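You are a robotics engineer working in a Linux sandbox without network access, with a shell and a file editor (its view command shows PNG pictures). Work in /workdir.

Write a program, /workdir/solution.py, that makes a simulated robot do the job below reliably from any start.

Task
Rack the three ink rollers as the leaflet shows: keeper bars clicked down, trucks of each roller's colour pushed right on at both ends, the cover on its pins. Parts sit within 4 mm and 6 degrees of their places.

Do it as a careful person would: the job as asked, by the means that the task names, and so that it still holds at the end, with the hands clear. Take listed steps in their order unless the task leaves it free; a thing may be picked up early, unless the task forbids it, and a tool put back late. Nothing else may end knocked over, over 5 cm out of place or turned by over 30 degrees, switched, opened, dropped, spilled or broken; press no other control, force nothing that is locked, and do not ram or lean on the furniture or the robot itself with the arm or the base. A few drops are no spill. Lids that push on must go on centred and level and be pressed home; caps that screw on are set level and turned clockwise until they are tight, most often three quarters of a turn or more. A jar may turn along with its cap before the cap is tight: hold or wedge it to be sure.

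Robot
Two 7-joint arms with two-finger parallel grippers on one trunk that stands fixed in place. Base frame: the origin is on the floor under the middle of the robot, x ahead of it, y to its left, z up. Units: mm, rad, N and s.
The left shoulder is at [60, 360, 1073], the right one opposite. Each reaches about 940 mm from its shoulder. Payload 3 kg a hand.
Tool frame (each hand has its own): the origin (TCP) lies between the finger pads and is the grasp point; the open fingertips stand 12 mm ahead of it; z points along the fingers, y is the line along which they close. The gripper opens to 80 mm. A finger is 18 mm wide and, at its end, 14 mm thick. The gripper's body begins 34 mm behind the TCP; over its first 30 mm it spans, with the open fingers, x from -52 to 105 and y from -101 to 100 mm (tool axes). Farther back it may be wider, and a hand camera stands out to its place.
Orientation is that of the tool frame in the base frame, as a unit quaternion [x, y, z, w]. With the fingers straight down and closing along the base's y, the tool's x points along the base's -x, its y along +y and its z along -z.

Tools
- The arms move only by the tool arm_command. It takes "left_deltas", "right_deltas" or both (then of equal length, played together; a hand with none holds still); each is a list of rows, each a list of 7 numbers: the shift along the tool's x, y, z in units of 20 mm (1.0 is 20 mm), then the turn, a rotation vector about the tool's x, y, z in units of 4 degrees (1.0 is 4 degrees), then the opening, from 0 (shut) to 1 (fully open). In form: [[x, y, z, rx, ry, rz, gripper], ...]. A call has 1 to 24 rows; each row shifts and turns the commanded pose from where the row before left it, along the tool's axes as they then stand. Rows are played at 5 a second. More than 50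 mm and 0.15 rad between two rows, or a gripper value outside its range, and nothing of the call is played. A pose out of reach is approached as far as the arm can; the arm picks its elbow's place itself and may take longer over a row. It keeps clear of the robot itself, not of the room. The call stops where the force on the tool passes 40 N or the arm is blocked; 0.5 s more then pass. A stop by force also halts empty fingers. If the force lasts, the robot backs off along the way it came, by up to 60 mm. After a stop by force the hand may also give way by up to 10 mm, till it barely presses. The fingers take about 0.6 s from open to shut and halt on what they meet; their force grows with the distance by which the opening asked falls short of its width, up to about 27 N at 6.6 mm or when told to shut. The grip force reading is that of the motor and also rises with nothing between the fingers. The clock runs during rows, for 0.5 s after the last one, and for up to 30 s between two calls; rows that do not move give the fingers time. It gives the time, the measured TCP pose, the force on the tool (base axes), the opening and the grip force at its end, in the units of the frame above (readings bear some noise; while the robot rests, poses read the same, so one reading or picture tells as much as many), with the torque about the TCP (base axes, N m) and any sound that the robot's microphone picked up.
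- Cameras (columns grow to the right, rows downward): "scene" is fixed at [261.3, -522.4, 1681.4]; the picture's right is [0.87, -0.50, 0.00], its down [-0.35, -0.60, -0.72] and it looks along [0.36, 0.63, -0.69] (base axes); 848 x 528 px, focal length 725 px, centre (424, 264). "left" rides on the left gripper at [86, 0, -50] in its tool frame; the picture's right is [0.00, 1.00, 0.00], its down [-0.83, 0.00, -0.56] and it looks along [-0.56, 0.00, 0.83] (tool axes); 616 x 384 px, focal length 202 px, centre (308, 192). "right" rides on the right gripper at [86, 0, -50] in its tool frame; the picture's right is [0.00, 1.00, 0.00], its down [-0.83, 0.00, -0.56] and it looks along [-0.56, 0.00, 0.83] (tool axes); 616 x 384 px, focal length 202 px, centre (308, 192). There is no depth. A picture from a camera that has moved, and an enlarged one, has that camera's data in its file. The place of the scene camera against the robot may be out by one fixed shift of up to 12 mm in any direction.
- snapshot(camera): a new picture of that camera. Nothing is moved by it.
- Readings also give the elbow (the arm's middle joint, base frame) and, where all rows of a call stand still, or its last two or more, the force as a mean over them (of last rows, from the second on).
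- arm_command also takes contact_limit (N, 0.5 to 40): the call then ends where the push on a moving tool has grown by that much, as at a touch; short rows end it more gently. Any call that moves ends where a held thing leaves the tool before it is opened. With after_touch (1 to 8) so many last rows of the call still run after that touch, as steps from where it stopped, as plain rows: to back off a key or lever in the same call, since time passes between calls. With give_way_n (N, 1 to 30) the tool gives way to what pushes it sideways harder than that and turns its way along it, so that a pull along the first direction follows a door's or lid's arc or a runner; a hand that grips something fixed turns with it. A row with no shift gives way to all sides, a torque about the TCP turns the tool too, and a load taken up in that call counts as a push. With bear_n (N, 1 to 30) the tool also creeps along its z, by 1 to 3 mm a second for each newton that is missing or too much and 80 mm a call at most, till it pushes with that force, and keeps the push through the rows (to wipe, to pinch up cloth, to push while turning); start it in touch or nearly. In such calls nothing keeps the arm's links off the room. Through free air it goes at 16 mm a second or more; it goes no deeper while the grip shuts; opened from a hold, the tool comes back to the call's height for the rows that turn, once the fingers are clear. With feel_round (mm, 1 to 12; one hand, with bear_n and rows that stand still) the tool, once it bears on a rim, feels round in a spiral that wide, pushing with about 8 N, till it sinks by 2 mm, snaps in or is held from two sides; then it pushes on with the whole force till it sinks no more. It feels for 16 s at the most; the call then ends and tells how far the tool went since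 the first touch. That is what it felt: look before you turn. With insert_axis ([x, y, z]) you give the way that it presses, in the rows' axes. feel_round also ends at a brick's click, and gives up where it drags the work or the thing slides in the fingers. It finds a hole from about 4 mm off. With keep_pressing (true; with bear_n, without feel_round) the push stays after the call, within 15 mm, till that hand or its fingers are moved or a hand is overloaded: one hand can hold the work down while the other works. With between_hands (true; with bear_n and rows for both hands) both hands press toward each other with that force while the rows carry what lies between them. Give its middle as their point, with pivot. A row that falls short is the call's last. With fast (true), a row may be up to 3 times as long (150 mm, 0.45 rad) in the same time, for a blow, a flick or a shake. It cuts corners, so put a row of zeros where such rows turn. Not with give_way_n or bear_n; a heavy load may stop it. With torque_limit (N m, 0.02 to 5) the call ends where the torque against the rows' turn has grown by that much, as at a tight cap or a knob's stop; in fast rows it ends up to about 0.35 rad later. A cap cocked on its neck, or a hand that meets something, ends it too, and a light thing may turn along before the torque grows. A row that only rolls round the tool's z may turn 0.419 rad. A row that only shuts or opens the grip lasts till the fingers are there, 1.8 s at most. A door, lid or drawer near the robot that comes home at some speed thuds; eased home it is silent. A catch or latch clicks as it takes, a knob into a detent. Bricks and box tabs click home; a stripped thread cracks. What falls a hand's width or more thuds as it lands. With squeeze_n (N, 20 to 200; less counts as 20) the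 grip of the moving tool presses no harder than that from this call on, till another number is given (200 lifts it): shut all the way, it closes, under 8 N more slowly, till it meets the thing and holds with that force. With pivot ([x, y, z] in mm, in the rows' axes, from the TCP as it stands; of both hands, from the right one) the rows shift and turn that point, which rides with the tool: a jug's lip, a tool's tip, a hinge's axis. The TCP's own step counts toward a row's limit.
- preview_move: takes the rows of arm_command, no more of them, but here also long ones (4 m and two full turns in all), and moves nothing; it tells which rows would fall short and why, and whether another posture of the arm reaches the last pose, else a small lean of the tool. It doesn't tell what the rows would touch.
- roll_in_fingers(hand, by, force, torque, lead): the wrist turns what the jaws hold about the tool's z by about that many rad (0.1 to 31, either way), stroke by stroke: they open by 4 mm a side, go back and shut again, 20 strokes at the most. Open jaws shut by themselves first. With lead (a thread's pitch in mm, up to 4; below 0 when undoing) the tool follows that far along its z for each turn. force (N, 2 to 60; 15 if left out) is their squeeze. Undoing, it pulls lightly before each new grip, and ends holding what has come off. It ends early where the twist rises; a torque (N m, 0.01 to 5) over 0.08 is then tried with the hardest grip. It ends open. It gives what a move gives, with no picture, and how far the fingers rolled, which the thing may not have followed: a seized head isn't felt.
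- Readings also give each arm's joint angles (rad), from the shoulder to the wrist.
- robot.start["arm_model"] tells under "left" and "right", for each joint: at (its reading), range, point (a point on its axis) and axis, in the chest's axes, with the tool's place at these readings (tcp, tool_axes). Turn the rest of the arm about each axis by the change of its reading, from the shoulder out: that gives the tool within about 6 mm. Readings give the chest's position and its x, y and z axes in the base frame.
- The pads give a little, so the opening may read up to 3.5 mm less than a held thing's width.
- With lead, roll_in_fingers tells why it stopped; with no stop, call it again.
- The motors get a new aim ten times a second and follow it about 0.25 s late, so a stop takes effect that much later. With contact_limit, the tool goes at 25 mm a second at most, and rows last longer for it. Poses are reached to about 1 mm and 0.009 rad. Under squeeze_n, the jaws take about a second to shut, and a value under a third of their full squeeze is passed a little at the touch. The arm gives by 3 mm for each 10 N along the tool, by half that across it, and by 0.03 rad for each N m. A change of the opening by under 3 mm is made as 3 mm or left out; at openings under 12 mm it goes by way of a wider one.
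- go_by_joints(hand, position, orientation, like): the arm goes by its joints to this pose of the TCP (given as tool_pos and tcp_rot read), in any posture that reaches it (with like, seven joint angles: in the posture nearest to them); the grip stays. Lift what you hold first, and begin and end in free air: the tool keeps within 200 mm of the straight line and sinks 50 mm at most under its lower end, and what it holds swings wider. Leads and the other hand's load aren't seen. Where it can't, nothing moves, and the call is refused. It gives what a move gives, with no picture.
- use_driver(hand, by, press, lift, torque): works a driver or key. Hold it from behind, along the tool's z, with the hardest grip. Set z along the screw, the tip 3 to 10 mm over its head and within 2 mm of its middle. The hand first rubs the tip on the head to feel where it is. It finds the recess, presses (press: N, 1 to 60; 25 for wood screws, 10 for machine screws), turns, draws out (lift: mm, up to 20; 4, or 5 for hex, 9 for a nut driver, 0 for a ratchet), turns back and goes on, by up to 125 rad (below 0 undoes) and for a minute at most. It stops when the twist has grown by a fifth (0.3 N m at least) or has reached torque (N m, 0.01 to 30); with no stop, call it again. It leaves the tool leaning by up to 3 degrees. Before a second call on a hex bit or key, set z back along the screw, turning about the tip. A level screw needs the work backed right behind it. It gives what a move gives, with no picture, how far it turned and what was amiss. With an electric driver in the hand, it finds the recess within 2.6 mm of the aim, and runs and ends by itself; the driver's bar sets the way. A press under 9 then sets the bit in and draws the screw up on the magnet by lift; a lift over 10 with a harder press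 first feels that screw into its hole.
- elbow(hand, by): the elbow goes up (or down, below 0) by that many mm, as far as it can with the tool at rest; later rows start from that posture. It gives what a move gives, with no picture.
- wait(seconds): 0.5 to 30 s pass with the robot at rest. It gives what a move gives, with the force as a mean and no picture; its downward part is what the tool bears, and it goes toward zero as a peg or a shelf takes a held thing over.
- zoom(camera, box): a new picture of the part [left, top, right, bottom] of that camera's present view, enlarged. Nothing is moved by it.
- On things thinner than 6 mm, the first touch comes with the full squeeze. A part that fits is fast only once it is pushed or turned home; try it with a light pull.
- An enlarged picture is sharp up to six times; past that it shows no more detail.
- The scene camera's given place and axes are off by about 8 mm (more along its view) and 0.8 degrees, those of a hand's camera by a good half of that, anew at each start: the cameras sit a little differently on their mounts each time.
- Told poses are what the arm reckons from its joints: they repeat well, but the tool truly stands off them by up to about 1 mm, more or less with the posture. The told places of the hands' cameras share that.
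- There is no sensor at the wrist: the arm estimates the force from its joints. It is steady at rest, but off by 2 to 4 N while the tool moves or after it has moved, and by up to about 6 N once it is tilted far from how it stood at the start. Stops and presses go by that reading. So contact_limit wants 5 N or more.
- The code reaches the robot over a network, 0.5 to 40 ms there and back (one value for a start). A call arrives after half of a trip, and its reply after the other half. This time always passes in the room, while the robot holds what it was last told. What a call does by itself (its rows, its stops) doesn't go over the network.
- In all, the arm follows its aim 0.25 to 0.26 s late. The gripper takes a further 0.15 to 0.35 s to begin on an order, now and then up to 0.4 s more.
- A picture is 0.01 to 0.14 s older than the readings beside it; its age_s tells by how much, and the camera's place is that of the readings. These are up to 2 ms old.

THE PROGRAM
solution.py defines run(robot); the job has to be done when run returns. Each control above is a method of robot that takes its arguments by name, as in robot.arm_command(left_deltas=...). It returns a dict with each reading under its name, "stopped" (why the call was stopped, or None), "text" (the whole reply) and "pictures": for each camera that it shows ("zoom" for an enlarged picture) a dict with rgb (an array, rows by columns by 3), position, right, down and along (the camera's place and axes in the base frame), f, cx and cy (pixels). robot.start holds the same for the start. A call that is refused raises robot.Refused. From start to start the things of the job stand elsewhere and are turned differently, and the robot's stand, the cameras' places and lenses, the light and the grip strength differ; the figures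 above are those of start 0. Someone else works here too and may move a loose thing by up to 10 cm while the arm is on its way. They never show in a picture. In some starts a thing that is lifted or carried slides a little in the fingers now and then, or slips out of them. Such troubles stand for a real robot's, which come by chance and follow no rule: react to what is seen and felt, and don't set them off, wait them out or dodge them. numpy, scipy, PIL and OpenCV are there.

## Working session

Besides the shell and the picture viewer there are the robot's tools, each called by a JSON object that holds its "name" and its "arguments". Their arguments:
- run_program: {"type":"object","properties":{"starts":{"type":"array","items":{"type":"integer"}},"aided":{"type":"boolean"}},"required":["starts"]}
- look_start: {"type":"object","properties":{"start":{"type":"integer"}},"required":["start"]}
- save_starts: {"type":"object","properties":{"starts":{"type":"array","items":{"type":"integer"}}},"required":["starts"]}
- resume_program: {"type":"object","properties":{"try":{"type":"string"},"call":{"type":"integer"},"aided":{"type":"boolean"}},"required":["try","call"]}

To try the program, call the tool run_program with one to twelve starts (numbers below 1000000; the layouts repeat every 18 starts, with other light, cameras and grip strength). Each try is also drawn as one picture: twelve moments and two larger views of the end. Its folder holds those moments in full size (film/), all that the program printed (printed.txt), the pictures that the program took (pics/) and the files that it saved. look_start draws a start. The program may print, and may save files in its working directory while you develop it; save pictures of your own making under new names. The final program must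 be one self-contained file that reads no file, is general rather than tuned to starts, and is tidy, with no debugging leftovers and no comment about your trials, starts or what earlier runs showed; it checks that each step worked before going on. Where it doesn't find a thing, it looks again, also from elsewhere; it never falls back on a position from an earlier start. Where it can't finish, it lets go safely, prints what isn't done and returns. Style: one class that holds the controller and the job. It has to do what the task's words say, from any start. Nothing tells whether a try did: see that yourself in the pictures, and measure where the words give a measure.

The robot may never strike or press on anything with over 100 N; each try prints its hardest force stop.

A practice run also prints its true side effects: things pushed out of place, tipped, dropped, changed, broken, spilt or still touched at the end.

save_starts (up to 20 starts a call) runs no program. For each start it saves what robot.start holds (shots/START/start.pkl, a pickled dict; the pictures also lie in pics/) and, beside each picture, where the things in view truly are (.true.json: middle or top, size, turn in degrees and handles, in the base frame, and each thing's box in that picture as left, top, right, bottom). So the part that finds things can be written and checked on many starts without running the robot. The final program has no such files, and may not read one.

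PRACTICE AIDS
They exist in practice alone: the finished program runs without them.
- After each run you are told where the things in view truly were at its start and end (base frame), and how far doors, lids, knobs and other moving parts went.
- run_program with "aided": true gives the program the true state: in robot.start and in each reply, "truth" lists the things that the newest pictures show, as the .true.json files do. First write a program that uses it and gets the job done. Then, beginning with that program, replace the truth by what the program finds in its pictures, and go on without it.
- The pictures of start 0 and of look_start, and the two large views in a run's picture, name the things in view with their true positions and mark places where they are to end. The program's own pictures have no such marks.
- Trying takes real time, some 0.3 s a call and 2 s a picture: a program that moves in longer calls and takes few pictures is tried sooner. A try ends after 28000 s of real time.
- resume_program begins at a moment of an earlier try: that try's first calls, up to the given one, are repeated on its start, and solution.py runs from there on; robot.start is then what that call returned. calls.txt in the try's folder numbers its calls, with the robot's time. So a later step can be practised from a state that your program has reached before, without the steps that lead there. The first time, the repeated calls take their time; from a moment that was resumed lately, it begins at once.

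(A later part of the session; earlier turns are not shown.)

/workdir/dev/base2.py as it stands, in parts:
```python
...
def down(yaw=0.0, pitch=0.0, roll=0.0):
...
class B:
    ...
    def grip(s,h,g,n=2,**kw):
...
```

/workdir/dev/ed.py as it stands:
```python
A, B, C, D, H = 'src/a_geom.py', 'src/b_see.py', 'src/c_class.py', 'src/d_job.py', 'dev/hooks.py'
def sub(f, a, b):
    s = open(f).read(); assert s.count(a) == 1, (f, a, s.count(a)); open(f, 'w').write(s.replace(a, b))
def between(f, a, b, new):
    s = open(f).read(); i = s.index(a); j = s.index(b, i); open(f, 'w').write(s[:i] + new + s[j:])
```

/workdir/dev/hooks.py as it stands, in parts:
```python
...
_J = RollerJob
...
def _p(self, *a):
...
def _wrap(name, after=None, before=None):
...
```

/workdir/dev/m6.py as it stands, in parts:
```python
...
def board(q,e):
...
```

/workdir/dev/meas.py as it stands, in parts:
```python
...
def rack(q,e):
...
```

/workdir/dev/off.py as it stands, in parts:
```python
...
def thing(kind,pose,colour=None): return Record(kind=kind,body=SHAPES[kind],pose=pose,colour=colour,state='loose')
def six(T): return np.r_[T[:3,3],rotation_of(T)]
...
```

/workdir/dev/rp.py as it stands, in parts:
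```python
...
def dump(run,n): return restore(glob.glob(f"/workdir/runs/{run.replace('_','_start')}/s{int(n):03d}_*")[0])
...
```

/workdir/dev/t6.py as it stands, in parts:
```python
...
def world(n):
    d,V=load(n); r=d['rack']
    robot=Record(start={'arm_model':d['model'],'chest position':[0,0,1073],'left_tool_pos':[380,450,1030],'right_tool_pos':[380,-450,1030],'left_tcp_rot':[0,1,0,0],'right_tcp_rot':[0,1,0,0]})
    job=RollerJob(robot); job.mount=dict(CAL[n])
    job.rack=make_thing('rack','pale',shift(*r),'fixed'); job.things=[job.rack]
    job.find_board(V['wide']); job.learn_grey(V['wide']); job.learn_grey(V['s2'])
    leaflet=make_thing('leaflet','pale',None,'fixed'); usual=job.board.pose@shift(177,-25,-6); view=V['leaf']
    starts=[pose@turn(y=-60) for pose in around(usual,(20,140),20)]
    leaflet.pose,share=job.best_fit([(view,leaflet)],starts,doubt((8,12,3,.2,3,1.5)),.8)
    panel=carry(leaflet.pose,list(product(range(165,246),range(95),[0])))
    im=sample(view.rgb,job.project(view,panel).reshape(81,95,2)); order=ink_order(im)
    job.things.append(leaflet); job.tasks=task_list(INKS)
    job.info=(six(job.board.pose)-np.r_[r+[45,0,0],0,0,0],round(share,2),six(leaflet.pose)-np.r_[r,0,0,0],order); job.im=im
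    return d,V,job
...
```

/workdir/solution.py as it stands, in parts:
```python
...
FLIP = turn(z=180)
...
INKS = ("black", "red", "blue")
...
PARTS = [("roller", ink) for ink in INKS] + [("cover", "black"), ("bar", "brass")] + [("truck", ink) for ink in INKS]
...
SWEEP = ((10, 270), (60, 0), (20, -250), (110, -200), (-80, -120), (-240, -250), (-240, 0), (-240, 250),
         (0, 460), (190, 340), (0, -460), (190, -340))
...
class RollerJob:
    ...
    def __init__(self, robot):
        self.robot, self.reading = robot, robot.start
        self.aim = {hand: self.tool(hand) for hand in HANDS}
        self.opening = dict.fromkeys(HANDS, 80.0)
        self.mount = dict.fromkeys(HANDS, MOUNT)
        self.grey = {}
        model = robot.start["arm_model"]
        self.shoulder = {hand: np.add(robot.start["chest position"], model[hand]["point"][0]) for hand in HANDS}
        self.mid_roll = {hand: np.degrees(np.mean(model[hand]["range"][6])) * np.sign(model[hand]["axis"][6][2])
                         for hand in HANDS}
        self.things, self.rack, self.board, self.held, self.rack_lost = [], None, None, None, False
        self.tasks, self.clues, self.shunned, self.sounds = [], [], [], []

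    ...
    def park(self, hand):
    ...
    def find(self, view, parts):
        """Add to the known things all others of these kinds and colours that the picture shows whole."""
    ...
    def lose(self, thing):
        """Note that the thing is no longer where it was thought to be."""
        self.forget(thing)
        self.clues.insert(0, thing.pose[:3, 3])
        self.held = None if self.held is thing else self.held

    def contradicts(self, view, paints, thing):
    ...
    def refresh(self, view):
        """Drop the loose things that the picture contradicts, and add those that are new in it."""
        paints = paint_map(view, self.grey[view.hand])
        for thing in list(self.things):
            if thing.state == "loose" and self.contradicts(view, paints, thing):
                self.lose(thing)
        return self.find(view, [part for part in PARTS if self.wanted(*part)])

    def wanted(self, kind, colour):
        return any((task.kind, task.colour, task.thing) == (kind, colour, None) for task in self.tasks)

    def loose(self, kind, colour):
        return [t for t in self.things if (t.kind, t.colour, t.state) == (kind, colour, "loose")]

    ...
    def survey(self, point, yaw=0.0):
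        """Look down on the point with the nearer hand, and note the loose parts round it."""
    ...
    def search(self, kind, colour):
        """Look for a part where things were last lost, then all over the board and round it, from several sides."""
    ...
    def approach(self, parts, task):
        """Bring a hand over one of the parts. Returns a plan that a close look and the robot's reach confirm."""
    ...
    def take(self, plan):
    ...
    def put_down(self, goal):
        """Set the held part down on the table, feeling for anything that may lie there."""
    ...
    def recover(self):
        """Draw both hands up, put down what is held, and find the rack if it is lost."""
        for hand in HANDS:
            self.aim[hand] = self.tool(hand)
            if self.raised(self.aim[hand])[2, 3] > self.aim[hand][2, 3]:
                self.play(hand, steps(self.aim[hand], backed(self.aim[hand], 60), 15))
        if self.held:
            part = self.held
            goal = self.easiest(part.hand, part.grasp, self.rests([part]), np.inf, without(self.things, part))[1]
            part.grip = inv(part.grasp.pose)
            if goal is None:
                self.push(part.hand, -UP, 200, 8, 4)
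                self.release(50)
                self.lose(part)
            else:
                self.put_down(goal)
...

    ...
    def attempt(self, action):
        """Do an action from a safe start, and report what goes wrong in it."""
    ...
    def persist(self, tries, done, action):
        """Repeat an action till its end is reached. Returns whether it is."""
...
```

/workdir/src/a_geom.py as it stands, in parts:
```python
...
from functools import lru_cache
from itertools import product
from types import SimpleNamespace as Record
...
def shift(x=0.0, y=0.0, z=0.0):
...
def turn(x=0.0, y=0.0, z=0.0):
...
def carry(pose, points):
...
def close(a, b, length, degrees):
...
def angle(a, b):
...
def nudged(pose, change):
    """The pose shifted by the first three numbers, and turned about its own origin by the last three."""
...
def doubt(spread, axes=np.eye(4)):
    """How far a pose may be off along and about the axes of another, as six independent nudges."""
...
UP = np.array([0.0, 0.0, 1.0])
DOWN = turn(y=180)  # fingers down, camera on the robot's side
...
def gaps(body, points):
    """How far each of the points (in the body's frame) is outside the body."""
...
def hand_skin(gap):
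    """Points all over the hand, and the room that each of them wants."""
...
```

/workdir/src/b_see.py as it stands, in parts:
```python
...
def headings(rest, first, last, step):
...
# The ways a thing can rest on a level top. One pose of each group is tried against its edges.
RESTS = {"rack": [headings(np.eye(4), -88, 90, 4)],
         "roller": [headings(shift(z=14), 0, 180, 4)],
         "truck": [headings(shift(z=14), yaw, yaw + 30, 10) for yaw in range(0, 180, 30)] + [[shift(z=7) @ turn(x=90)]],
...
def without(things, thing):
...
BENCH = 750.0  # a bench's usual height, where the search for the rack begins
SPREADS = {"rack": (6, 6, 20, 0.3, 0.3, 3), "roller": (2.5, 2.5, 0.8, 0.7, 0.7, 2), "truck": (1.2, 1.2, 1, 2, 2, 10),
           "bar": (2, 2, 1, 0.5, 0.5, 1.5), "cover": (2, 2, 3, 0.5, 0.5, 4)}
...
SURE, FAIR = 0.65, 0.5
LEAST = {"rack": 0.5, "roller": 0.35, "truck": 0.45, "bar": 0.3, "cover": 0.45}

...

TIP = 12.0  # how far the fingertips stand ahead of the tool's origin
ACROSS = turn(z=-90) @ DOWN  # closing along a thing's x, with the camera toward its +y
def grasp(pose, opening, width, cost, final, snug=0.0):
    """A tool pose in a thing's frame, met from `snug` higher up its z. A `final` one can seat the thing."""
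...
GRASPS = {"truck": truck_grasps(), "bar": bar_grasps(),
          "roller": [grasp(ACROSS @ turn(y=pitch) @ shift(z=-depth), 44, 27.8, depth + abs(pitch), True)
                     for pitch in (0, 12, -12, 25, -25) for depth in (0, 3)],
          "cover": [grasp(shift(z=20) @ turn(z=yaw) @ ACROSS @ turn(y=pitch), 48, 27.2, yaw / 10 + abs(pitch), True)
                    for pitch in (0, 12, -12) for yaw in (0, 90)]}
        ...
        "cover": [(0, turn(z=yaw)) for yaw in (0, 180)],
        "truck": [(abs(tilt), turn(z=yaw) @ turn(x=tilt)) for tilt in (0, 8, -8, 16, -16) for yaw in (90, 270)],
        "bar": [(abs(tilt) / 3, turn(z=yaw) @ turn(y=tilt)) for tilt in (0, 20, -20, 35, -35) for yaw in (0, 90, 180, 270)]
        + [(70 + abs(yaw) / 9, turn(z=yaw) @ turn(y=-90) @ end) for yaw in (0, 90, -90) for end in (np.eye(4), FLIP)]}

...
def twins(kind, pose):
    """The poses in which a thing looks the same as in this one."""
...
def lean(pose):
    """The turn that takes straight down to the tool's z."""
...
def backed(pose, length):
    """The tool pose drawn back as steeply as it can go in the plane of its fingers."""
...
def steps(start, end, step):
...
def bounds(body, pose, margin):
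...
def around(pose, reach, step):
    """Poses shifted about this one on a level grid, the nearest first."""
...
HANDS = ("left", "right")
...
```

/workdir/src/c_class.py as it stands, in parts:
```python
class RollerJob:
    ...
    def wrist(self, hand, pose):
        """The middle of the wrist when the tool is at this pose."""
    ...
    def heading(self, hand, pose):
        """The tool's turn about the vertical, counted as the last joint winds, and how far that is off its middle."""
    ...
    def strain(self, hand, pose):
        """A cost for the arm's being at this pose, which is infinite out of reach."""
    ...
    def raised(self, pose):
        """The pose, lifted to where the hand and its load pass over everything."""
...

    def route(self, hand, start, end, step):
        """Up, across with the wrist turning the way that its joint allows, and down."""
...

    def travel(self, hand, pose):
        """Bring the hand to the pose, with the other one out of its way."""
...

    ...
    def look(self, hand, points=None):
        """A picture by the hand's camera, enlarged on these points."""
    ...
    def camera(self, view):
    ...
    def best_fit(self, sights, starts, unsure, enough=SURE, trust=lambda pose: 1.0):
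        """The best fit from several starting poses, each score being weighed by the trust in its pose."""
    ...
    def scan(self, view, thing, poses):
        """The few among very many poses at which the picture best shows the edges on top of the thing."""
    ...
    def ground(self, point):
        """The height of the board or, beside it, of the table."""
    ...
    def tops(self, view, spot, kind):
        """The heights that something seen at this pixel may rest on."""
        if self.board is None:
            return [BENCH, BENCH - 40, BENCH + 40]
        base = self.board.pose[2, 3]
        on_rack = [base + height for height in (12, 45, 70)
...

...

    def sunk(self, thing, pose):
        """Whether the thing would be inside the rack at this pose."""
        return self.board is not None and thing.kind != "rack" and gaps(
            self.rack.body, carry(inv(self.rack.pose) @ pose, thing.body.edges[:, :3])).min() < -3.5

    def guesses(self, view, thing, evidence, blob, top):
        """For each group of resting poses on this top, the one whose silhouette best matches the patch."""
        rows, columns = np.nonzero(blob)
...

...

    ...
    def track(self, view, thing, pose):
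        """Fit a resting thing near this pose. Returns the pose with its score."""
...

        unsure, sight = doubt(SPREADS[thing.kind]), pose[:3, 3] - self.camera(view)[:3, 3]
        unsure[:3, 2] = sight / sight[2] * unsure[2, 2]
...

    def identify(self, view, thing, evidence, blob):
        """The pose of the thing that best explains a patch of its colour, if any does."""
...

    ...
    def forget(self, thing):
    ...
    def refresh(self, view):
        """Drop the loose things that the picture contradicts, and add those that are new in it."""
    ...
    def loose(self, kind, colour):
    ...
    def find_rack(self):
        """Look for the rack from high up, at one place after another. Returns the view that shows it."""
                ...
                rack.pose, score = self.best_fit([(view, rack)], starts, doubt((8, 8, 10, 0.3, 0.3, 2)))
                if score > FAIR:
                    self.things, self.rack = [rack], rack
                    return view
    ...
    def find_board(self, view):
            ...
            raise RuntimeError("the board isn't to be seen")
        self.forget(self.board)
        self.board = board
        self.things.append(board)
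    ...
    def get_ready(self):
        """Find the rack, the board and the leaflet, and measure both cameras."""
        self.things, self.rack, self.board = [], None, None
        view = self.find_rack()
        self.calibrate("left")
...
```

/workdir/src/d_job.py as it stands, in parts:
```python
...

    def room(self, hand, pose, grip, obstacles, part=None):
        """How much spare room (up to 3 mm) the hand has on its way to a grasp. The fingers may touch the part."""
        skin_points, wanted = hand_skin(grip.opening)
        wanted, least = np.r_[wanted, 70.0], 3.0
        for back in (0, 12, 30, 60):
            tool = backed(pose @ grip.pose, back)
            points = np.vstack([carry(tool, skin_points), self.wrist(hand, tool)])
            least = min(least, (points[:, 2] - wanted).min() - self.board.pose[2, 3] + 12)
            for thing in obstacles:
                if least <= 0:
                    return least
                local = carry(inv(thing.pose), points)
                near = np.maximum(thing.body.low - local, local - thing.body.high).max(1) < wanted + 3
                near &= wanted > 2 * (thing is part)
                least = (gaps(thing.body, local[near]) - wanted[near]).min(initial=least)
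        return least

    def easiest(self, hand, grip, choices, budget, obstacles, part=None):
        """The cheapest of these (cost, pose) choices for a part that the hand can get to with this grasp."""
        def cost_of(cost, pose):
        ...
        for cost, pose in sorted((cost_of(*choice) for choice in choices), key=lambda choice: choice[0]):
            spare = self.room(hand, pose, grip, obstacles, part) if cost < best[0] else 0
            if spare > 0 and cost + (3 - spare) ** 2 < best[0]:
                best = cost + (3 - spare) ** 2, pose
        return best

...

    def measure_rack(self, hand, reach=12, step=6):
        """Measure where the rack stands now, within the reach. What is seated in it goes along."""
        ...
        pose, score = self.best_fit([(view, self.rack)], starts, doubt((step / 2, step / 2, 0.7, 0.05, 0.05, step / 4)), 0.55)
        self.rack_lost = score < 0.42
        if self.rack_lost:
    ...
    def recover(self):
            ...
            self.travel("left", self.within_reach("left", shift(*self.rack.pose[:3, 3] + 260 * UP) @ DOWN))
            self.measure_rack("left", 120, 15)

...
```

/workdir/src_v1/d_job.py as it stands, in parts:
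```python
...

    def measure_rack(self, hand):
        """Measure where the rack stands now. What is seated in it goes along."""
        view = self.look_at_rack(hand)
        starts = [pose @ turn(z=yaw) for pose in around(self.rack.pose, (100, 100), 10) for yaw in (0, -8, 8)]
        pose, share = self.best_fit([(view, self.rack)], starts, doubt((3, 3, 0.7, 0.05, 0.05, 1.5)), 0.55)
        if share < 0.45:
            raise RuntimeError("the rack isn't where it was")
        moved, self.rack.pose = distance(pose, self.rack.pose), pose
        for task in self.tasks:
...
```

```bash
cd /workdir; cat > /tmp/e9.py <<'EOF'
exec(open('dev/ed.py').read())
sub(C, "                if score > FAIR:\n                    self.things, self.rack", "                if score > 0.42:\n                    self.things, self.rack")
sub(C, '''        if self.board is None:
            return [BENCH, BENCH - 40, BENCH + 40]
''', '')
between(C, '        return self.board is not None and thing.kind != "rack" and gaps(', "\n    def guesses", '''        return gaps(self.rack.body, carry(inv(self.rack.pose) @ pose, thing.body.edges[:, :3])).min() < -3.5
''')
sub(B, '''RESTS = {"rack": [headings(np.eye(4), -88, 90, 4)],
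         "roller"''', '''RESTS = {"roller"''')
sub(B, '''SPREADS = {"rack": (6, 6, 20, 0.3, 0.3, 3), "roller"''', '''SPREADS = {"roller"''')
sub(B, '''LEAST = {"rack": 0.5, "roller"''', '''LEAST = {"roller"''')
between(D, "    def measure_rack(", "        self.rack_lost = score", '''    def measure_rack(self, hand):
        """Measure where the rack stands now, in a wide search if it is lost. What is seated in it goes along."""
        reach, yaws = (120, range(-24, 25, 4)) if self.rack_lost else (12, (0, -4, 4))
        view = self.look(hand, bounds(self.rack.body, self.rack.pose, reach + 12))
        starts = [pose @ turn(z=yaw) for pose in around(self.rack.pose, (reach, reach), 6) for yaw in yaws]
        starts = self.scan(view, self.rack, np.array(starts)) if self.rack_lost else starts
        pose, score = self.best_fit([(view, self.rack)], starts, doubt((3, 3, 0.7, 0.05, 0.05, 1.5)), 0.55)
''')
sub(D, 'self.measure_rack("left", 120, 15)', 'self.measure_rack("left")')
sub(C, "        self.things, self.rack, self.board = [], None, None\n        view = self.find_rack()", "        self.things = []\n        view = self.find_rack()")
sub(C, "        self.forget(self.board)\n", "")
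EOF
python3 /tmp/e9.py; cat >> dev/rp.py <<'EOF'
def explain(job,part,top=8):
    out=[]
    rests=job.rests([part]); print(len(rests),'rests')
    for gi,g in enumerate(GRASPS[part.kind]):
        for h in HANDS:
            best=None
            for p in twins(part.kind,part.pose):
                st=job.strain(h,p@g.pose)
                if st==np.inf: continue
                r=[(job.room(h,p,g,[t],part),t.colour+' '+t.kind) for t in job.things]+[(job.room(h,p,g,[]),'floor')]
                r=min(r[::-1],key=lambda x:x[0])
                if best is None or r[0]>best[0]: best=(*r,st,angle(-UP,(p@g.pose)[:3,2]),job.heading(h,p@g.pose)[0])
            if best: out.append((*best,gi,h,job.easiest(h,g,rests,np.inf,without(job.things,part))[0]))
    for o in sorted(out,key=lambda o:-o[0])[:top]: print('room %.1f %s strain %.1f tilt %.0f yaw %.0f g%d %s goal %.1f'%o)
EOF
cat > /tmp/v.py <<'EOF'
exec(open('dev/rp.py').read())
job,v=dump('021_61',4); part=min(job.loose('bar','brass'),key=lambda t:t.pose[2,2]); print(six(part.pose))
explain(job,part,3)
part.pose,s=job.track(v,part,part.pose); print(six(part.pose),s,six([t for t in job.things if t.kind=='leaflet'][0].pose)); explain(job,part)
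job,v=dump('021_60',56); part=job.refresh(v)[0]; explain(job,part,12)
EOF
python3 /tmp/v.py
```

```text
[ 839.74  288.43  759.06 -118.43   17.8   117.95]
86 rests
room 1.0 grey board strain 2.6 tilt 10 yaw -17 g8 left goal 37.9
room 0.0 pale rack strain 2.2 tilt 0 yaw -17 g10 left goal 85.1
room -3.6 pale leaflet strain 6.7 tilt 0 yaw -197 g11 left goal 89.2
[ 839.6   288.89  757.8  -118.94   17.28  117.56] 0.7931265917467121 [881.03 190.6  746.5    0.19 -60.12   0.36]
86 rests
room -0.1 pale rack strain 2.0 tilt 1 yaw -17 g10 left goal 85.1
room -0.5 grey board strain 2.7 tilt 11 yaw -17 g8 left goal 37.9
room -3.4 pale leaflet strain 6.4 tilt 1 yaw -197 g11 left goal 89.2
room -4.0 pale leaflet strain 5.6 tilt 1 yaw -107 g38 left goal 85.0
room -4.0 pale leaflet strain 5.6 tilt 1 yaw -107 g39 left goal 85.0
room -4.0 pale leaflet strain 5.6 tilt 1 yaw 73 g42 left goal 85.0
room -4.0 pale leaflet strain 5.6 tilt 1 yaw 73 g43 left goal 85.0
room -6.0 pale rack strain 8.5 tilt 20 yaw -107 g40 left goal 90.0
100 rests
room 2.1 pale rack strain 9.9 tilt 25 yaw -60 g17 left goal inf
room 2.1 pale rack strain 8.8 tilt 25 yaw -60 g17 right goal inf
room -0.8 blue roller strain 13.9 tilt 40 yaw -90 g15 left goal inf
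room -1.0 brass bar strain 6.2 tilt 25 yaw 105 g18 right goal inf
room -1.9 black cover strain 18.9 tilt 47 yaw -90 g13 left goal 37.8
room -2.8 blue roller strain 2.5 tilt 10 yaw -75 g19 left goal inf
room -3.1 blue roller strain 5.1 tilt 10 yaw -60 g19 right goal inf
room -3.5 pale rack strain 19.5 tilt 47 yaw -45 g13 right goal 37.8
room -3.7 pale rack strain 15.5 tilt 40 yaw -45 g15 right goal inf
room -5.4 floor strain 15.9 tilt 39 yaw -150 g16 left goal 33.5
room -5.6 brass bar strain 2.5 tilt 10 yaw 105 g20 right goal inf
room -5.7 floor strain 15.5 tilt 40 yaw 135 g16 right goal 33.5
```

```bash
cd /workdir; for f in runs/*/log.txt; do grep -B30 -A3 "held thing left" $f | grep -E "pinched|left the tool|\] lose|drive|\] held" | awk -v f=${f:5:11} '/pinched/{p=$1; h=""} /\] held [0-9]/{h=h" held"} /left the tool/{l=$1" "$6" "$7} /\] lose/{if(l!=""){print f,p,h,l,$0; l=""}}' | cut -c1-150; done; grep -c "" runs/021_start60/calls.txt; grep -n -B3 -A1 "left the" runs/021_start60/calls.txt | cut -c1-220 | head -20
```

```text
016_start18 [119s  [121s row 24 [126s cpu11] lose brass bar [443.2 529.8 784.4]
016_start18 [417s  [417s row 5 [418s cpu27] lose brass bar [444.6 529.8 760.7]
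018_start54 [233s  held [241s row 4 [243s cpu32] lose blue roller [708.2 210.4 836.7]
018_start54 [820s  [820s row 5 [821s cpu74] lose black cover [643.7 -69.5 786.6]
021_start57 [169s  [170s row 4 [171s cpu16] lose black roller [647.  434.3 870.6]
021_start60 [214s  [215s row 5 [216s cpu15] lose brass bar [725.7 164.7 868.5]
021_start60 [606s  [608s row 12 [610s cpu27] lose blue truck [657.3  31.5 880.9]
446
```

```bash
cd /workdir; cat dev/t11.py; echo ----; cat dev/t15.py
```

```text
exec(open('dev/t6.py').read().split("if __name__")[0])
noise=float(os.environ.get('N',0)); rng=np.random.default_rng(int(os.environ.get('S',0)))
for n in map(int,sys.argv[1:] or range(18,36)):
    d,V,job=world(n); job.things=[job.rack,job.board]+[make_thing(*w) for w in pickle.load(open(f'data/w{n}.pkl','rb'))[2:]]
    for t in job.things[3:]: t.pose=nudged(t.pose,noise*rng.normal(size=6)*[1,1,.5,0,0,2 if t.kind=='truck' else .3])
    out=[];t0=time.time()
    def do(parts,task):
        try: r=job.choose(parts,task)
        except RuntimeError as e: out.append('FAIL '+parts[0].colour+' '+parts[0].kind); return None
        tl=[p@r.grasp.pose for p in(r.start,r.goal)]
        if r.cost>30 or '-v' in os.environ.get('V',''): out.append(f"{r.part.colour} {r.part.kind} {r.hand[0]} {'F' if r.final else 'S'} c{r.cost:.0f} g{[g is r.grasp for g in GRASPS[r.part.kind]].index(True)} t{angle(-UP,tl[0][:3,2]):.0f}/{angle(-UP,tl[1][:3,2]):.0f} y{job.heading(r.hand,tl[0])[0]:.0f}/{job.heading(r.hand,tl[1])[0]:.0f};")
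        r.part.pose=r.goal
        if r.part.kind=='bar' and r.goal[2,2]>.7 and not r.final: r.part.pose=shift(*r.goal[:2,3],740)@turn(z=np.degrees(np.arctan2(r.goal[1,1],r.goal[0,1]))-90)
        if r.final:
            r.part.state='seated'; task.thing=r.part
            if task.kind=='truck' and min(job.easiest(h,ASTRIDE,job.seats(task),np.inf,job.things,r.part)[0] for h in HANDS)>14: out.append('ASTRIDE?')
        return r
    for _ in range(8):
        A=job.awkward()
        if not A: out.append('|'); break
        do(A[:1],None)
    for task in job.tasks:
        for _ in range(4):
            if not task.thing and job.loose(task.kind,task.colour): do(job.loose(task.kind,task.colour),task)
    print(n,round(time.time()-t0,1),'UNDONE' if not all(t.thing for t in job.tasks) else '',*out,flush=True)
----
# random scatter stress test of the planner
exec(open('dev/t6.py').read().split("if __name__")[0])
WORLD={}
def scatter(seed):
    rng=np.random.default_rng(seed); n=[20,23,27,28,30,32,33][seed%7]
    if n not in WORLD: WORLD[n]=world(n)
    d,V,job=WORLD[n]; R=job.rack.pose; job.shunned=[]; job.tasks=task_list(INKS)
    old=[make_thing(*w) for w in pickle.load(open(f'data/w{n}.pkl','rb'))[2:]]
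    job.things=[job.rack,job.board]+[t for t in old if t.kind in('leaflet','roller','cover')]
    tr=[make_thing('truck',c,R@shift(x,y,14)) for c,x,y in(('black',120,-225),('black',173,-275),('red',120,-275),('red',173,-325),('blue',120,-325),('blue',173,-225))]
    br=[make_thing('bar','brass',R@shift(x)) for x in(130,175)]
    job.things+=tr+br
    def free(t):
        P=carry(t.pose,np.vstack([skin(s,4) for s in t.body.solids]) if t.kind=='bar' else np.vstack([ring(1,(0,y,0),13.9)[:,:3] for y in(-7,0,7)]))
        return all(gaps(o.body,carry(inv(o.pose),P)).min()>(-1.5 if o.kind=='board' else .5) for o in job.things if o is not t)
    for t in list(rng.permutation(tr)[:rng.integers(1,4)])+list(rng.permutation(br)[:rng.integers(0,3)]):
        home=t.pose
        for _ in range(100):
            if t.kind=='truck':
                t.pose=R@shift(rng.uniform(70,188),rng.uniform(-290,-100))@turn(z=rng.uniform(0,360))@(shift(z=14) if rng.random()>float(os.environ.get('FLAT',.1)) else shift(z=7)@turn(x=90))
            else: t.pose=R@shift(rng.uniform(105,185),rng.uniform(-40,90))@turn(z=rng.normal()*9)@[np.eye(4),shift(-6,0,7)@turn(y=90),shift(6,0,7)@turn(y=-90)][rng.choice(3,p=[.2,.4,.4])]
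            if free(t): break
        else: t.pose=home
    return job
def desc(job,t):
    p=inv(job.rack.pose)@t.pose
    return f"{t.kind}({p[0,3]:.0f},{p[1,3]:.0f} ax{np.degrees(np.arctan2(p[1,1],p[0,1]))%180:.0f} "+(f"pin{p[:3,2].round().astype(int)})" if t.kind=='bar' else 'flat)' if abs(p[2,1])>.7 else ')')
def simulate(job):
    out=[];moves=[0]
    def do(parts,task):
        try: r=job.choose(parts,task)
        except RuntimeError as e: out.append('FAIL '+desc(job,parts[0])); job.things+=parts; return None
        r.part.pose=r.goal; moves[0]+=1
        if r.part.kind=='bar' and r.goal[2,2]>.7 and not r.final: r.part.pose=shift(*r.goal[:2,3],740)@turn(z=np.degrees(np.arctan2(r.goal[1,1],r.goal[0,1]))-90)
        if r.final: r.part.state='seated'; task.thing=r.part
        return r
    for _ in range(10):
        A=job.awkward()
        if not A or not do(A[:1],None): break
    out.append('|')
    for task in job.tasks:
        for _ in range(6):
            if not task.thing and not do(job.loose(task.kind,task.colour),task): break
        if not task.thing: out.append('UNDONE '+task.name); break
    return out,moves[0]
if __name__=='__main__':
    for seed in map(int,sys.argv[1:]):
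        job=scatter(seed); t0=time.time(); out,m=simulate(job)
        print(seed,f'x{job.rack.pose[0,3]:.0f}',round(time.time()-t0),m,*out,flush=True)
```

```bash
cd /workdir; cat > /tmp/e10.py <<'EOF'
exec(open('dev/ed.py').read())
between(D, "    def room(self", "    def easiest(", '''    def room(self, hand, pose, grip, obstacles, part=None):
        """How much spare room (up to 3 mm) the hand has on its way to a grasp. The fingers may touch the part."""
        skin_points, wanted = hand_skin(grip.opening)
        wanted, least = np.r_[wanted, 70.0], 3.0
        on_ground = np.where(wanted < 2, -1.0, wanted)
        for back in (0, 12, 30, 60):
            tool = backed(pose @ grip.pose, back)
            points = np.vstack([carry(tool, skin_points), self.wrist(hand, tool)])
            least = min(least, (points[:, 2] - on_ground).min() - self.board.pose[2, 3] + 12)
            for thing in obstacles:
                if least <= GRAZE:
                    return least
                local, margin = carry(inv(thing.pose), points), on_ground if thing is self.board else wanted
                near = np.maximum(thing.body.low - local, local - thing.body.high).max(1) < margin + 3
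                near &= wanted > 2 * (thing is part)
                least = (gaps(thing.body, local[near]) - margin[near]).min(initial=least)
        return least

''')
sub(D, '''            spare = self.room(hand, pose, grip, obstacles, part) if cost < best[0] else 0
            if spare > 0 and cost + (3 - spare) ** 2 < best[0]:
                best = cost + (3 - spare) ** 2, pose
''', '''            spare = self.room(hand, pose, grip, obstacles, part) if cost < best[0] else GRAZE
            cost += (3 - spare) ** 2 + 60 * (spare < 0)
            if spare > GRAZE and cost < best[0]:
                best = cost, pose
''')
sub(B, "TIP = 12.0  #", "GRAZE = -1.5  # the least spare room with which a grasp is still tried, by touch\nTIP = 12.0  #")
sub(B, '''for tilt in (0, 8, -8, 16, -16) for yaw in (90, 270)],
''', '''for tilt in (0, 8, -8, 16, -16) for yaw in (90, 270)]
        + [(70, turn(z=yaw) @ turn(x=face)) for face in (90, -90) for yaw in (0, 90, 180, 270)],
''')
between(C, "    def sunk(self", "    def guesses(", '''    def sunk(self, thing, pose):
        """Whether the thing would be inside the rack or the table at this pose."""
        points = carry(pose, thing.body.edges[:, :3])
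        return min(gaps(self.rack.body, carry(inv(self.rack.pose), points)).min(),
                   points[:, 2].min() - self.ground(pose[:3, 3]) + 12) < -3.5

''')
between(C, "        unsure, sight = doubt(SPREADS[thing.kind])", "    def identify(", '''        def fit_from(starts, spread):
            unsure, sight = doubt(spread), pose[:3, 3] - self.camera(view)[:3, 3]
            unsure[:3, 2] = sight / sight[2] * unsure[2, 2]
            return self.best_fit([(view, thing)], starts, unsure, trust=trust)

        slides = (0, 6, -6, 12, -12, 18, -18) if thing.kind in ("roller", "bar") else (0,)
        best, score = fit_from([pose @ shift(y=slide) for slide in slides], SPREADS[thing.kind])
        if score < SURE and thing.kind != "truck":  # it may lean on something
            axes = [np.cross(pose[:3, 1], UP)] + [pose[:3, 1]] * (thing.kind == "cover")
            leaning = fit_from([nudged(pose, np.r_[0, 0, 0, tilt * axis]) @ shift(y=slide) for slide in slides[:3]
                                for tilt in (0, 10, -10, 20, -20, 30, -30) for axis in axes], (3, 3, 10, 4, 4, 2))
            if leaning[1] > max(FAIR, score + 0.1):
                return leaning
        return best, score

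''')
between(C, "    def route(self", "    def travel(", '''    def detour(self, start, end):
        """The shortest way between two points that keeps a load from passing over the open rack, if there is one."""
        def open_to(way):
            points = carry(inv(self.rack.pose), np.vstack([np.linspace(a, b, 40) for a, b in zip(way, way[1:])]))
            return np.abs(points[:, :2]).max(1).min() > 100

        height = start[2] - self.rack.pose[2, 3]
        posts = carry(self.rack.pose, list(product((-140, 125), (-140, 140), [height])))
        ways = [np.array([start, *via, end]) for count in range(3) for via in permutations(posts, count)]
        return min(filter(open_to, ways), key=lambda way: norm(np.diff(way, axis=0), axis=1).sum(), default=ways[0])

    def route(self, hand, start, end, step):
        """Up, across with the wrist turning the way that its joint allows, and down."""
        if close(start, end, 32, 21):
            return steps(start, end, step)
        high = self.raised(start), self.raised(end)
        way = np.array([pose[:3, 3] for pose in high])
        way = self.detour(*way) if self.held else way
        marks = np.r_[0, np.cumsum(norm(np.diff(way, axis=0), axis=1) + 1e-6)]
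        first, last = (np.r_[lean(pose), self.heading(hand, pose)[0]] for pose in high)
        count = int(max(marks[-1], 5.5 * (norm(last[:3] - first[:3]) + abs(last[3] - first[3]))) / step) + 1
        across = []
        for share in np.linspace(0, 1, count + 1)[1:]:
            *leaning, heading = first + share * (last - first)
            place = [np.interp(share * marks[-1], marks, values) for values in way.T]
            across.append(shift(*place) @ turn(*leaning) @ turn(z=heading) @ DOWN)
        return steps(start, high[0], step) + across + steps(high[1], end, step)

''')
sub(A, "from itertools import product", "from itertools import permutations, product")
EOF
python3 /tmp/e10.py; sed -i 's/job.shunned=\[\];/job.shunned=[]; job.clues=[];/' dev/t15.py; sed -i "s/'arm_model':d\['model'\]/'arm_model':d['model']/" dev/t6.py
export OMP_NUM_THREADS=1; (FLAT=.3 timeout 560 python3 dev/t15.py $(seq 0 2 58) > tmp/o0 2>&1 & FLAT=.3 timeout 560 python3 dev/t15.py $(seq 1 2 59) > tmp/o1 2>&1; wait); cat tmp/o0 tmp/o1 | wc -l; grep -hE "FAIL|UNDONE|Error" tmp/o0 tmp/o1 | cut -c1-200; cat tmp/o0 tmp/o1 | awk '{printf "%s/%s ",$3,$4}'
```

```text
60
14 x652 10 11 FAIL bar(124,-35 ax97 pin[-1  0  0]) | FAIL bar(124,-35 ax97 pin[-1  0  0]) UNDONE the right keeper bar
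9 x602 18 20 FAIL bar(175,0 ax90 pin[0 0 1]) |
31 x602 3 6 FAIL bar(114,18 ax90 pin[-1  0  0]) | FAIL bar(114,18 ax90 pin[-1  0  0]) UNDONE the right keeper bar
7/16 8/15 6/15 12/17 10/18 9/16 3/14 10/11 8/16 3/13 8/16 6/16 6/15 9/18 8/16 7/16 3/14 4/15 16/20 8/17 5/15 7/16 5/16 6/15 8/15 9/17 10/16 8/17 10/16 5/14 4/15 13/17 9/16 5/14 18/20 3/13 6/16 7/16 7/15 3/12 7/17 9/16 5/15 8/15 6/15 3/6 6/14 5/15 13/16 10/18 10/16 8/16 6/14 10/18 9/17 3/13 5/13 15/17 6/16 7/16 
```

```bash
cd /workdir; cat > dev/drops.py <<'EOF'

# ======== dev: random drops
_play = _J.play
_D = Record(rng=None, at=None, left=5)
def _pinch2(self, r, *a):
    if _D.rng is None: _D.rng = np.random.default_rng(int(np.asarray(self.robot.start['pictures']['scene']['rgb']).sum()))
    chance = {'truck': .3, 'roller': .4, 'bar': .45, 'cover': .6}[self.held.kind]
    _D.at = self.reading['time_s'] + _D.rng.uniform(1.2, 10) if (_D.left or self.held.kind == 'cover') and _D.rng.random() < chance else None
_wrap('pinch', _pinch2)
def _play2(self, hand, poses, **o):
    if self.held and self.held.hand == hand and _D.at is not None and self.reading['time_s'] + .2 * len(poses) > _D.at:
        k = max(1, int((_D.at - self.reading['time_s']) / .2)); _D.at = None; _D.left = max(0, _D.left - 1)
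        rows = self.rows(hand, poses[:k + 2])
        for r in rows[-3:]: r[6] = min(1, (self.held.width + 12) / 80)
        for i in range(0, len(rows), 24): self.reading = self.robot.arm_command(**{hand + '_deltas': rows[i:i + 24]}, **o)
        self.aim[hand] = self.tool(hand); _p(self, 'INJECT', self.held.kind, carry(inv(self.rack.pose), self.tool(hand)[:3, 3]))
        return _play(self, hand, [self.aim[hand]] * 5)
    return _play(self, hand, poses, **o)
_J.play = _play2
EOF
cat > mk.sh <<'EOF'
#!/bin/bash
cd /workdir; cat src/*.py > solution.py
[ -n "$1" ] && cat dev/hooks.py >> solution.py
[ "$1" = drops ] && cat dev/drops.py >> solution.py
python3 -c "import ast;ast.parse(open('solution.py').read())"; wc -l solution.py
EOF
cat >> dev/hooks.py <<'EOF'
_said = []
def print(*a, **k):
    import builtins
    if 'file' in k: return builtins.print(*a, **k)
    if a[0].startswith('Setback'): return _said.append(a[0])
    builtins.print(*a, f'({len(_said)} setbacks)', **k)
EOF
./mk.sh drops
```

```text
1643 solution.py
```

{"name": "run_program", "arguments": {"starts": [61,73,74,76], "aided": true}}

```text
start 61: the program ran to its end; ended at 1204 s after 676 calls; force stops 0; side effects: none; picture: runs/022_start61/film.png
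truly, at the start (base frame, mm): black ink roller middle [697.0, 484.0, 773.0], turned 0.0 degrees; black roller truck middle [799.0, 4.0, 767.0], turned 124.0 degrees; black roller truck middle [825.0, -65.0, 766.0], turned -90.0 degrees; red ink roller middle [697.0, 424.0, 773.0], turned 0.0 degrees; red roller truck middle [747.0, -62.0, 766.0], turned -171.0 degrees; red roller truck middle [825.0, -115.0, 766.0], turned -90.0 degrees; blue ink roller middle [697.0, 544.0, 773.0], turned 0.0 degrees; blue roller truck middle [772.0, -115.0, 766.0], turned -90.0 degrees; blue roller truck middle [834.0, 66.0, 766.0], turned 97.0 degrees; dust cover middle [642.0, -70.0, 774.0], turned -90.0 degrees; keeper bar middle [782.0, 210.0, 762.0], turned 0.0 degrees; keeper bar middle [830.0, 291.0, 759.0], turned 89.0 degrees; roller rack middle [652.0, 210.0, 789.0], turned -90.0 degrees; roller board middle [697.0, 210.0, 757.0], turned -90.0 degrees
truly, at the end (base frame, mm): black ink roller middle [597.0, 211.0, 808.0], turned -90.0 degrees; black roller truck middle [598.0, 112.0, 807.0], turned 90.0 degrees; black roller truck middle [597.0, 307.0, 807.0], turned -90.0 degrees; red ink roller middle [653.0, 212.0, 808.0], turned -90.0 degrees; red roller truck middle [654.0, 113.0, 807.0], turned 90.0 degrees; red roller truck middle [653.0, 308.0, 807.0], turned -90.0 degrees; blue ink roller middle [710.0, 211.0, 808.0], turned -90.0 degrees; blue roller truck middle [710.0, 113.0, 807.0], turned 90.0 degrees; blue roller truck middle [710.0, 308.0, 807.0], turned -90.0 degrees; dust cover middle [653.0, 210.0, 844.0], turned -89.0 degrees; keeper bar middle [653.0, 294.0, 829.0], turned 90.0 degrees; keeper bar middle [654.0, 127.0, 829.0], turned -90.0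 degrees; roller rack middle [654.0, 210.0, 789.0], turned -90.0 degrees
The rollers are racked and covered. (5 setbacks)
time 1204 cpu 165 (5 setbacks)

start 73: the program ran to its end; ended at 1171 s after 698 calls; force stops 1, the hardest at 44 N; side effects: none; picture: runs/022_start73/film.png
truly, at the start (base frame, mm): black ink roller middle [647.0, 484.0, 773.0], turned 0.0 degrees; black roller truck middle [726.0, 33.0, 766.0], turned 26.0 degrees; black roller truck middle [774.0, -65.0, 766.0], turned -90.0 degrees; red ink roller middle [647.0, 424.0, 773.0], turned 0.0 degrees; red roller truck middle [721.0, -65.0, 766.0], turned -90.0 degrees; red roller truck middle [774.0, -115.0, 766.0], turned -90.0 degrees; blue ink roller middle [647.0, 544.0, 773.0], turned 0.0 degrees; blue roller truck middle [721.0, -115.0, 766.0], turned -90.0 degrees; blue roller truck middle [775.0, 30.0, 766.0], turned 31.0 degrees; dust cover middle [592.0, -70.0, 774.0], turned -90.0 degrees; keeper bar middle [732.0, 210.0, 762.0], turned 0.0 degrees; keeper bar middle [777.0, 210.0, 762.0], turned 0.0 degrees; roller rack middle [602.0, 210.0, 789.0], turned -90.0 degrees; roller board middle [647.0, 210.0, 757.0], turned -90.0 degrees; roller leaflet middle [927.0, 210.0, 873.0], turned -90.0 degrees
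truly, at the end (base frame, mm): black ink roller middle [546.0, 211.0, 808.0], turned -90.0 degrees; black roller truck middle [546.0, 112.0, 807.0], turned -90.0 degrees; black roller truck middle [546.0, 307.0, 807.0], turned 90.0 degrees; red ink roller middle [602.0, 210.0, 808.0], turned -90.0 degrees; red roller truck middle [602.0, 307.0, 807.0], turned -90.0 degrees; red roller truck middle [603.0, 112.0, 807.0], turned -90.0 degrees; blue ink roller middle [658.0, 211.0, 808.0], turned -90.0 degrees; blue roller truck middle [658.0, 112.0, 807.0], turned -90.0 degrees; blue roller truck middle [658.0, 308.0, 807.0], turned -90.0 degrees; dust cover middle [603.0, 210.0, 844.0], turned -90.0 degrees; keeper bar middle [602.0, 126.0, 829.0], turned -90.0 degrees; keeper bar middle [602.0, 293.0, 829.0], turned -90.0 degrees; roller rack middle [602.0, 210.0, 789.0], turned -90.0 degrees
The rollers are racked and covered. (11 setbacks)
time 1170 cpu 162 (11 setbacks)

start 74: the program ran to its end; ended at 1168 s after 672 calls; force stops 0; side effects: none; picture: runs/022_start74/film.png
truly, at the start (base frame, mm): black ink roller middle [697.0, 484.0, 773.0], turned 0.0 degrees; black roller truck middle [771.0, -15.0, 766.0], turned -90.0 degrees; black roller truck middle [824.0, -65.0, 766.0], turned -90.0 degrees; red ink roller middle [697.0, 424.0, 773.0], turned 0.0 degrees; red roller truck middle [771.0, -65.0, 766.0], turned -90.0 degrees; red roller truck middle [824.0, -115.0, 766.0], turned -90.0 degrees; blue ink roller middle [697.0, 544.0, 773.0], turned 0.0 degrees; blue roller truck middle [771.0, -115.0, 766.0], turned -90.0 degrees; blue roller truck middle [799.0, 87.0, 766.0], turned 175.0 degrees; dust cover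 middle [642.0, -70.0, 774.0], turned -90.0 degrees; keeper bar middle [782.0, 210.0, 762.0], turned 0.0 degrees; keeper bar middle [827.0, 210.0, 762.0], turned 0.0 degrees; roller rack middle [652.0, 210.0, 789.0], turned -90.0 degrees
truly, at the end (base frame, mm): black ink roller middle [597.0, 211.0, 808.0], turned -90.0 degrees; black roller truck middle [596.0, 307.0, 807.0], turned -90.0 degrees; black roller truck middle [597.0, 112.0, 807.0], turned -90.0 degrees; red ink roller middle [653.0, 211.0, 808.0], turned -90.0 degrees; red roller truck middle [653.0, 112.0, 807.0], turned 90.0 degrees; red roller truck middle [652.0, 307.0, 807.0], turned -90.0 degrees; blue ink roller middle [709.0, 211.0, 808.0], turned -90.0 degrees; blue roller truck middle [709.0, 112.0, 807.0], turned -90.0 degrees; blue roller truck middle [709.0, 308.0, 807.0], turned -90.0 degrees; dust cover middle [653.0, 210.0, 844.0], turned -90.0 degrees; keeper bar middle [652.0, 293.0, 829.0], turned 90.0 degrees; keeper bar middle [652.0, 126.0, 829.0], turned -90.0 degrees; roller rack middle [652.0, 210.0, 789.0], turned -90.0 degrees
The rollers are racked and covered. (10 setbacks)
time 1168 cpu 193 (10 setbacks)

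start 76: the program ran to its end; ended at 831 s after 519 calls; force stops 0; side effects: rr red truck2 on the floor; picture: runs/022_start76/film.png
truly, at the start (base frame, mm): black ink roller middle [647.0, 484.0, 773.0], turned 0.0 degrees; black roller truck middle [692.0, 61.0, 766.0], turned 58.0 degrees; black roller truck middle [774.0, -65.0, 766.0], turned -90.0 degrees; red ink roller middle [647.0, 424.0, 773.0], turned 0.0 degrees; red roller truck middle [721.0, -65.0, 766.0], turned -90.0 degrees; red roller truck middle [774.0, -115.0, 766.0], turned -90.0 degrees; blue ink roller middle [647.0, 544.0, 773.0], turned 0.0 degrees; blue roller truck middle [721.0, -115.0, 766.0], turned -90.0 degrees; blue roller truck middle [761.0, 86.0, 766.0], turned 162.0 degrees; dust cover middle [592.0, -70.0, 774.0], turned -90.0 degrees; keeper bar middle [732.0, 210.0, 762.0], turned 0.0 degrees; keeper bar middle [790.0, 265.0, 759.0], turned 71.0 degrees; roller rack middle [602.0, 210.0, 789.0], turned -90.0 degrees; roller board middle [647.0, 210.0, 757.0], turned -90.0 degrees
truly, at the end (base frame, mm): black ink roller middle [547.0, 211.0, 808.0], turned -90.0 degrees; black roller truck middle [547.0, 309.0, 807.0], turned -90.0 degrees; black roller truck middle [547.0, 112.0, 807.0], turned -90.0 degrees; red ink roller middle [603.0, 208.0, 808.0], turned -90.0 degrees; red roller truck middle [602.0, 307.0, 807.0], turned -90.0 degrees; red roller truck middle [-558.0, -1392.0, 14.0], turned -62.0 degrees; blue ink roller middle [658.0, 210.0, 808.0], turned -90.0 degrees; blue roller truck middle [659.0, 308.0, 807.0], turned -90.0 degrees; blue roller truck middle [762.0, 89.0, 766.0], turned 162.0 degrees; dust cover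 middle [593.0, -70.0, 774.0], turned -90.0 degrees; keeper bar middle [602.0, 293.0, 829.0], turned 90.0 degrees; keeper bar middle [603.0, 126.0, 829.0], turned 90.0 degrees; roller rack middle [602.0, 210.0, 789.0], turned -90.0 degrees
Giving up: the right red truck is nowhere to be seen. (6 setbacks)
Not done: the right red truck, the right blue truck, the cover. (6 setbacks)
time 831 cpu 80 (6 setbacks)
```

```bash
cd /workdir; cat > dev/ev.sh <<'EOF'
#!/bin/bash
# events of runs
for d in "$@"; do echo "== $d"; grep -E "INJECT|RAISE|left the tool|passed its limit|blocked|\] see [0-9]+ [a-z]|preview" /workdir/runs/${d/_/_start}/log.txt | awk 'NR>3 || !/\] see /' | sed -E 's/ cpu[0-9]+//; s/stopped in row/row/; s/ \(the readings.*//; s/ +/ /g; s/\[ /[/g; s/\.[0-9]//g; s/RAISE/R/; s/slipped out of the fingers/slip/' | grep -v "R [a-z_]* the [a-z]* slip" | cut -c1-${W:-140}; done
EOF
chmod +x dev/ev.sh; dev/ev.sh 022_61 022_73 022_74 022_76
```

```text
== 022_61
[137s] INJECT roller [-56 0 83]
[167s] see 9 black roller [-55 -0. 57] err[0 0 1];
[466s] INJECT truck [87 -275 125]
[566s] see 43 red truck [83 -277 5. ] err[0 -0 -0];
[586s] INJECT truck [-217 -129 32. ]
[681s] R advance the truck isn't where it was
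[703s] see 51 black truck [147 -203 13] err[1 0 -0];
[743s] see 53 black truck [-212 -34 1] err[0 -0 -0];
[766s] INJECT truck [-175 -61. 148]
[775s] see 54 black truck [-283 -82 -5] err[0 -0 0. ]; blue truck [-213 -128 1] err[0 0 -0];
[840s] see 56 black truck [-217 -223 1] err[0 -0 -0];
[985s] see 66 red truck [-219 -215 1] err[-0 -0 0];
== 022_73
[97s] INJECT roller [45 275 116]
[102s] see 5 black roller [46 275 20] err[-0 -0 -0];
[228s] R pinch the fingers didn't get hold of the bar
[231s] R advance the bar isn't where it was
[252s] INJECT bar [174 -0 118. ]
[258s] see 21 brass bar [154. 56 -0] err[-0 0 -0]; brass bar [173 0 -0] err[0. 0. -0];
[283s] INJECT bar [-0 82 104]
[307s] R measure_rack the rack isn't where it was
[352s] R measure_rack the rack isn't where it was
[396s] R measure_rack the rack isn't where it was
[445s] R measure_rack the rack isn't where it was
[488s] INJECT bar [1 84 140]
[494s] see 42 brass bar [-1 82 67] err[-0 0 0];
[552s] see 50 brass bar [-61. 172 6] err[0 0 -1];
[603s] ! row 4 (left hand): the force on the tool passed its limit at 44 N
[649s] INJECT bar [-0 -82 101]
[656s] see 56 brass bar [-0 -83 68] err[-0 0 0];
[1144s] INJECT cover [-0 0 110]
== 022_74
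[134s] INJECT roller [-54 0 84]
[141s] see 8 black roller [-57 -0 57] err[-1. 0 1];
[162s] ! row 5 (left hand): the held thing left the tool; the commanded pose is now the measured one None
[169s] see 10 black roller [-57 -0 58] err[-1. 1 1];
[232s] INJECT roller [-0 0 113]
[240s] see 18 red roller [-0 0 57] err[-0 1 1];
[298s] INJECT roller [56 0 114]
[306s] see 26 blue roller [54 2. 58] err[-1 1 2];
[332s] INJECT roller [55 -2 83]
[339s] see 30 blue roller [54 0 58] err[-0 -0 2];
[348s] see 31 black truck [-803 -634 1] err[-922 -408 -12];
[466s] INJECT bar [-0 -84. 103]
[474s] see 42 brass bar [-0 -83 68] err[-0 1. 0];
[582s] ! row 17 (left hand): the held thing left the tool; the commanded pose is now the measured one thud
[773s] see 69 red truck [124 17 6] err[-0 -0 -0];
[875s] see 75 red truck [-216 -108 1] err[-0 0 -0];
[875s] R advance the truck isn't where it was
[937s] R measure_held the truck can't be made out in the fingers
[958s] see 83 blue truck [-220 -39 1] err[-0 -0 0];
[1098s] INJECT cover [-6. -167 142]
[1104s] see 95 black cover [-6 -218 10] err[0 0 1];
== 022_76
[94s] ! row 3 (left hand): the held thing left the tool; the commanded pose is now the measured one None
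[124s] INJECT roller [-56 -1 83]
[132s] see 8 black roller [-56 -0 58] err[-0 0 2];
[159s] INJECT roller [-55 -0 71]
[178s] ! row 4 (left hand): the held thing left the tool; the commanded pose is now the measured one None
[185s] see 16 black roller [-56 -2 58] err[-0 -1 2];
[212s] INJECT roller [-56 0 82]
[220s] see 20 black roller [-57 -0 57] err[-0 -1 2];
[276s] INJECT roller [3 24 147]
[282s] see 26 red roller [14 28 58. ] err[0 -0 -0]; brass bar [182 55 -0] err[0 -0 0];
[648s] INJECT truck [134 -287 148]
```

```bash
cd /workdir; cat > /tmp/e11.py <<'EOF'
exec(open('dev/ed.py').read())
sub(C, '''        self.clues.insert(0, thing.pose[:3, 3])
''', '''        self.clues.insert(0, thing.pose[:3, 3])
        self.mislaid.append(thing)
''')
sub(C, "self.tasks, self.clues, self.shunned, self.sounds = [], [], [], []", "self.tasks, self.clues, self.mislaid, self.shunned, self.sounds = [], [], [], [], []")
between(C, "    def wanted(self", "    def loose(self", '''    def missing(self, kind, colour):
        """How many parts of this kind and colour are still wanted, beyond those that are known."""
        wanted = sum((task.kind, task.colour, task.thing) == (kind, colour, None) for task in self.tasks)
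        return wanted - len(self.loose(kind, colour))

''')
sub(C, "return self.find(view, [part for part in PARTS if self.wanted(*part)])", "return self.find(view, [part for part in PARTS if self.missing(*part) or self.loose(*part)])")
sub(D, '''            self.measure_rack("left")
''', '''            self.measure_rack("left")
        mislaid, self.mislaid = self.mislaid, []
        for part, yaw in product(mislaid, (0, 90, -90)):
            if self.missing(part.kind, part.colour) > 0:
                self.survey(part.pose[:3, 3], yaw)
''')
sub(D, "and find the rack if it is lost.", "and look for what has been lost.")
EOF
python3 /tmp/e11.py; ./mk.sh dev; cat > dev/x1.py <<'EOF'

def _work(self):
    self.persist(3, lambda: self.tasks, self.get_ready)
    for x, y in SWEEP[2::-1]: self.attempt(lambda: self.survey(carry(self.board.pose, (x, y, 0))))
    rng = np.random.default_rng(int(np.asarray(self.robot.start['pictures']['scene']['rgb']).sum())); N = [0]
    def trucks():
        self.robot.snapshot(camera='scene'); return [np.array(x['centre']) for x in self.truth if x['name'].endswith('truck')]
    def once():
        T = [t for t in self.things if t.kind == 'truck' and t.state == 'loose']
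        if not T: self.search('truck', INKS[rng.integers(3)]); return
        T = [t for t in T if abs(t.pose[2, 1]) < .5] or T
        plan = self.approach([T[rng.integers(len(T))]], None); hand = plan.hand
        flat = abs(plan.part.pose[2, 1]) > .5
        self.take(plan)
        if flat: return self.put_down(plan.goal)
        h = (50, 125)[N[0] % 2]
        p = shift(rng.uniform(105, 165), rng.uniform(-330, -200), h + 14) @ turn(z=rng.normal() * 20)
        g = min((self.rack.pose @ p @ f for f in (np.eye(4), FLIP)), key=lambda g: self.strain(hand, g @ plan.grasp.pose)) @ plan.grasp.pose
        a = rng.uniform(.9, 2.2); v = np.array([np.cos(a), np.sin(a), 0]) * 30
        self.travel(hand, shift(*-v * 2) @ g)
        rows = self.rows(hand, [shift(*v * k) @ g for k in (-1, 0, 1, 2)])
        before = trucks()
        for r in rows: r[6] = .55
        self.reading = self.robot.arm_command(**{hand + '_deltas': rows}); self.aim[hand] = self.tool(hand); self.opening[hand] = 44.
        part = self.held; part.pose = self.rack.pose @ p; self.lose(part); N[0] += 1
        self.park(hand); self.robot.wait(seconds=3)
        new = [x for x in trucks() if all(norm(x - b) > 5 for b in before)]
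        _p(self, 'DROP', h, p[:2, 3], [(x - part.pose[:3, 3])[:2].round().tolist() + [round(x[2])] for x in new])
    for i in range(75):
        if N[0] < 30: self.attempt(once)
_J.work = _work
EOF
cat dev/x1.py >> solution.py
```

```text
1631 solution.py
```

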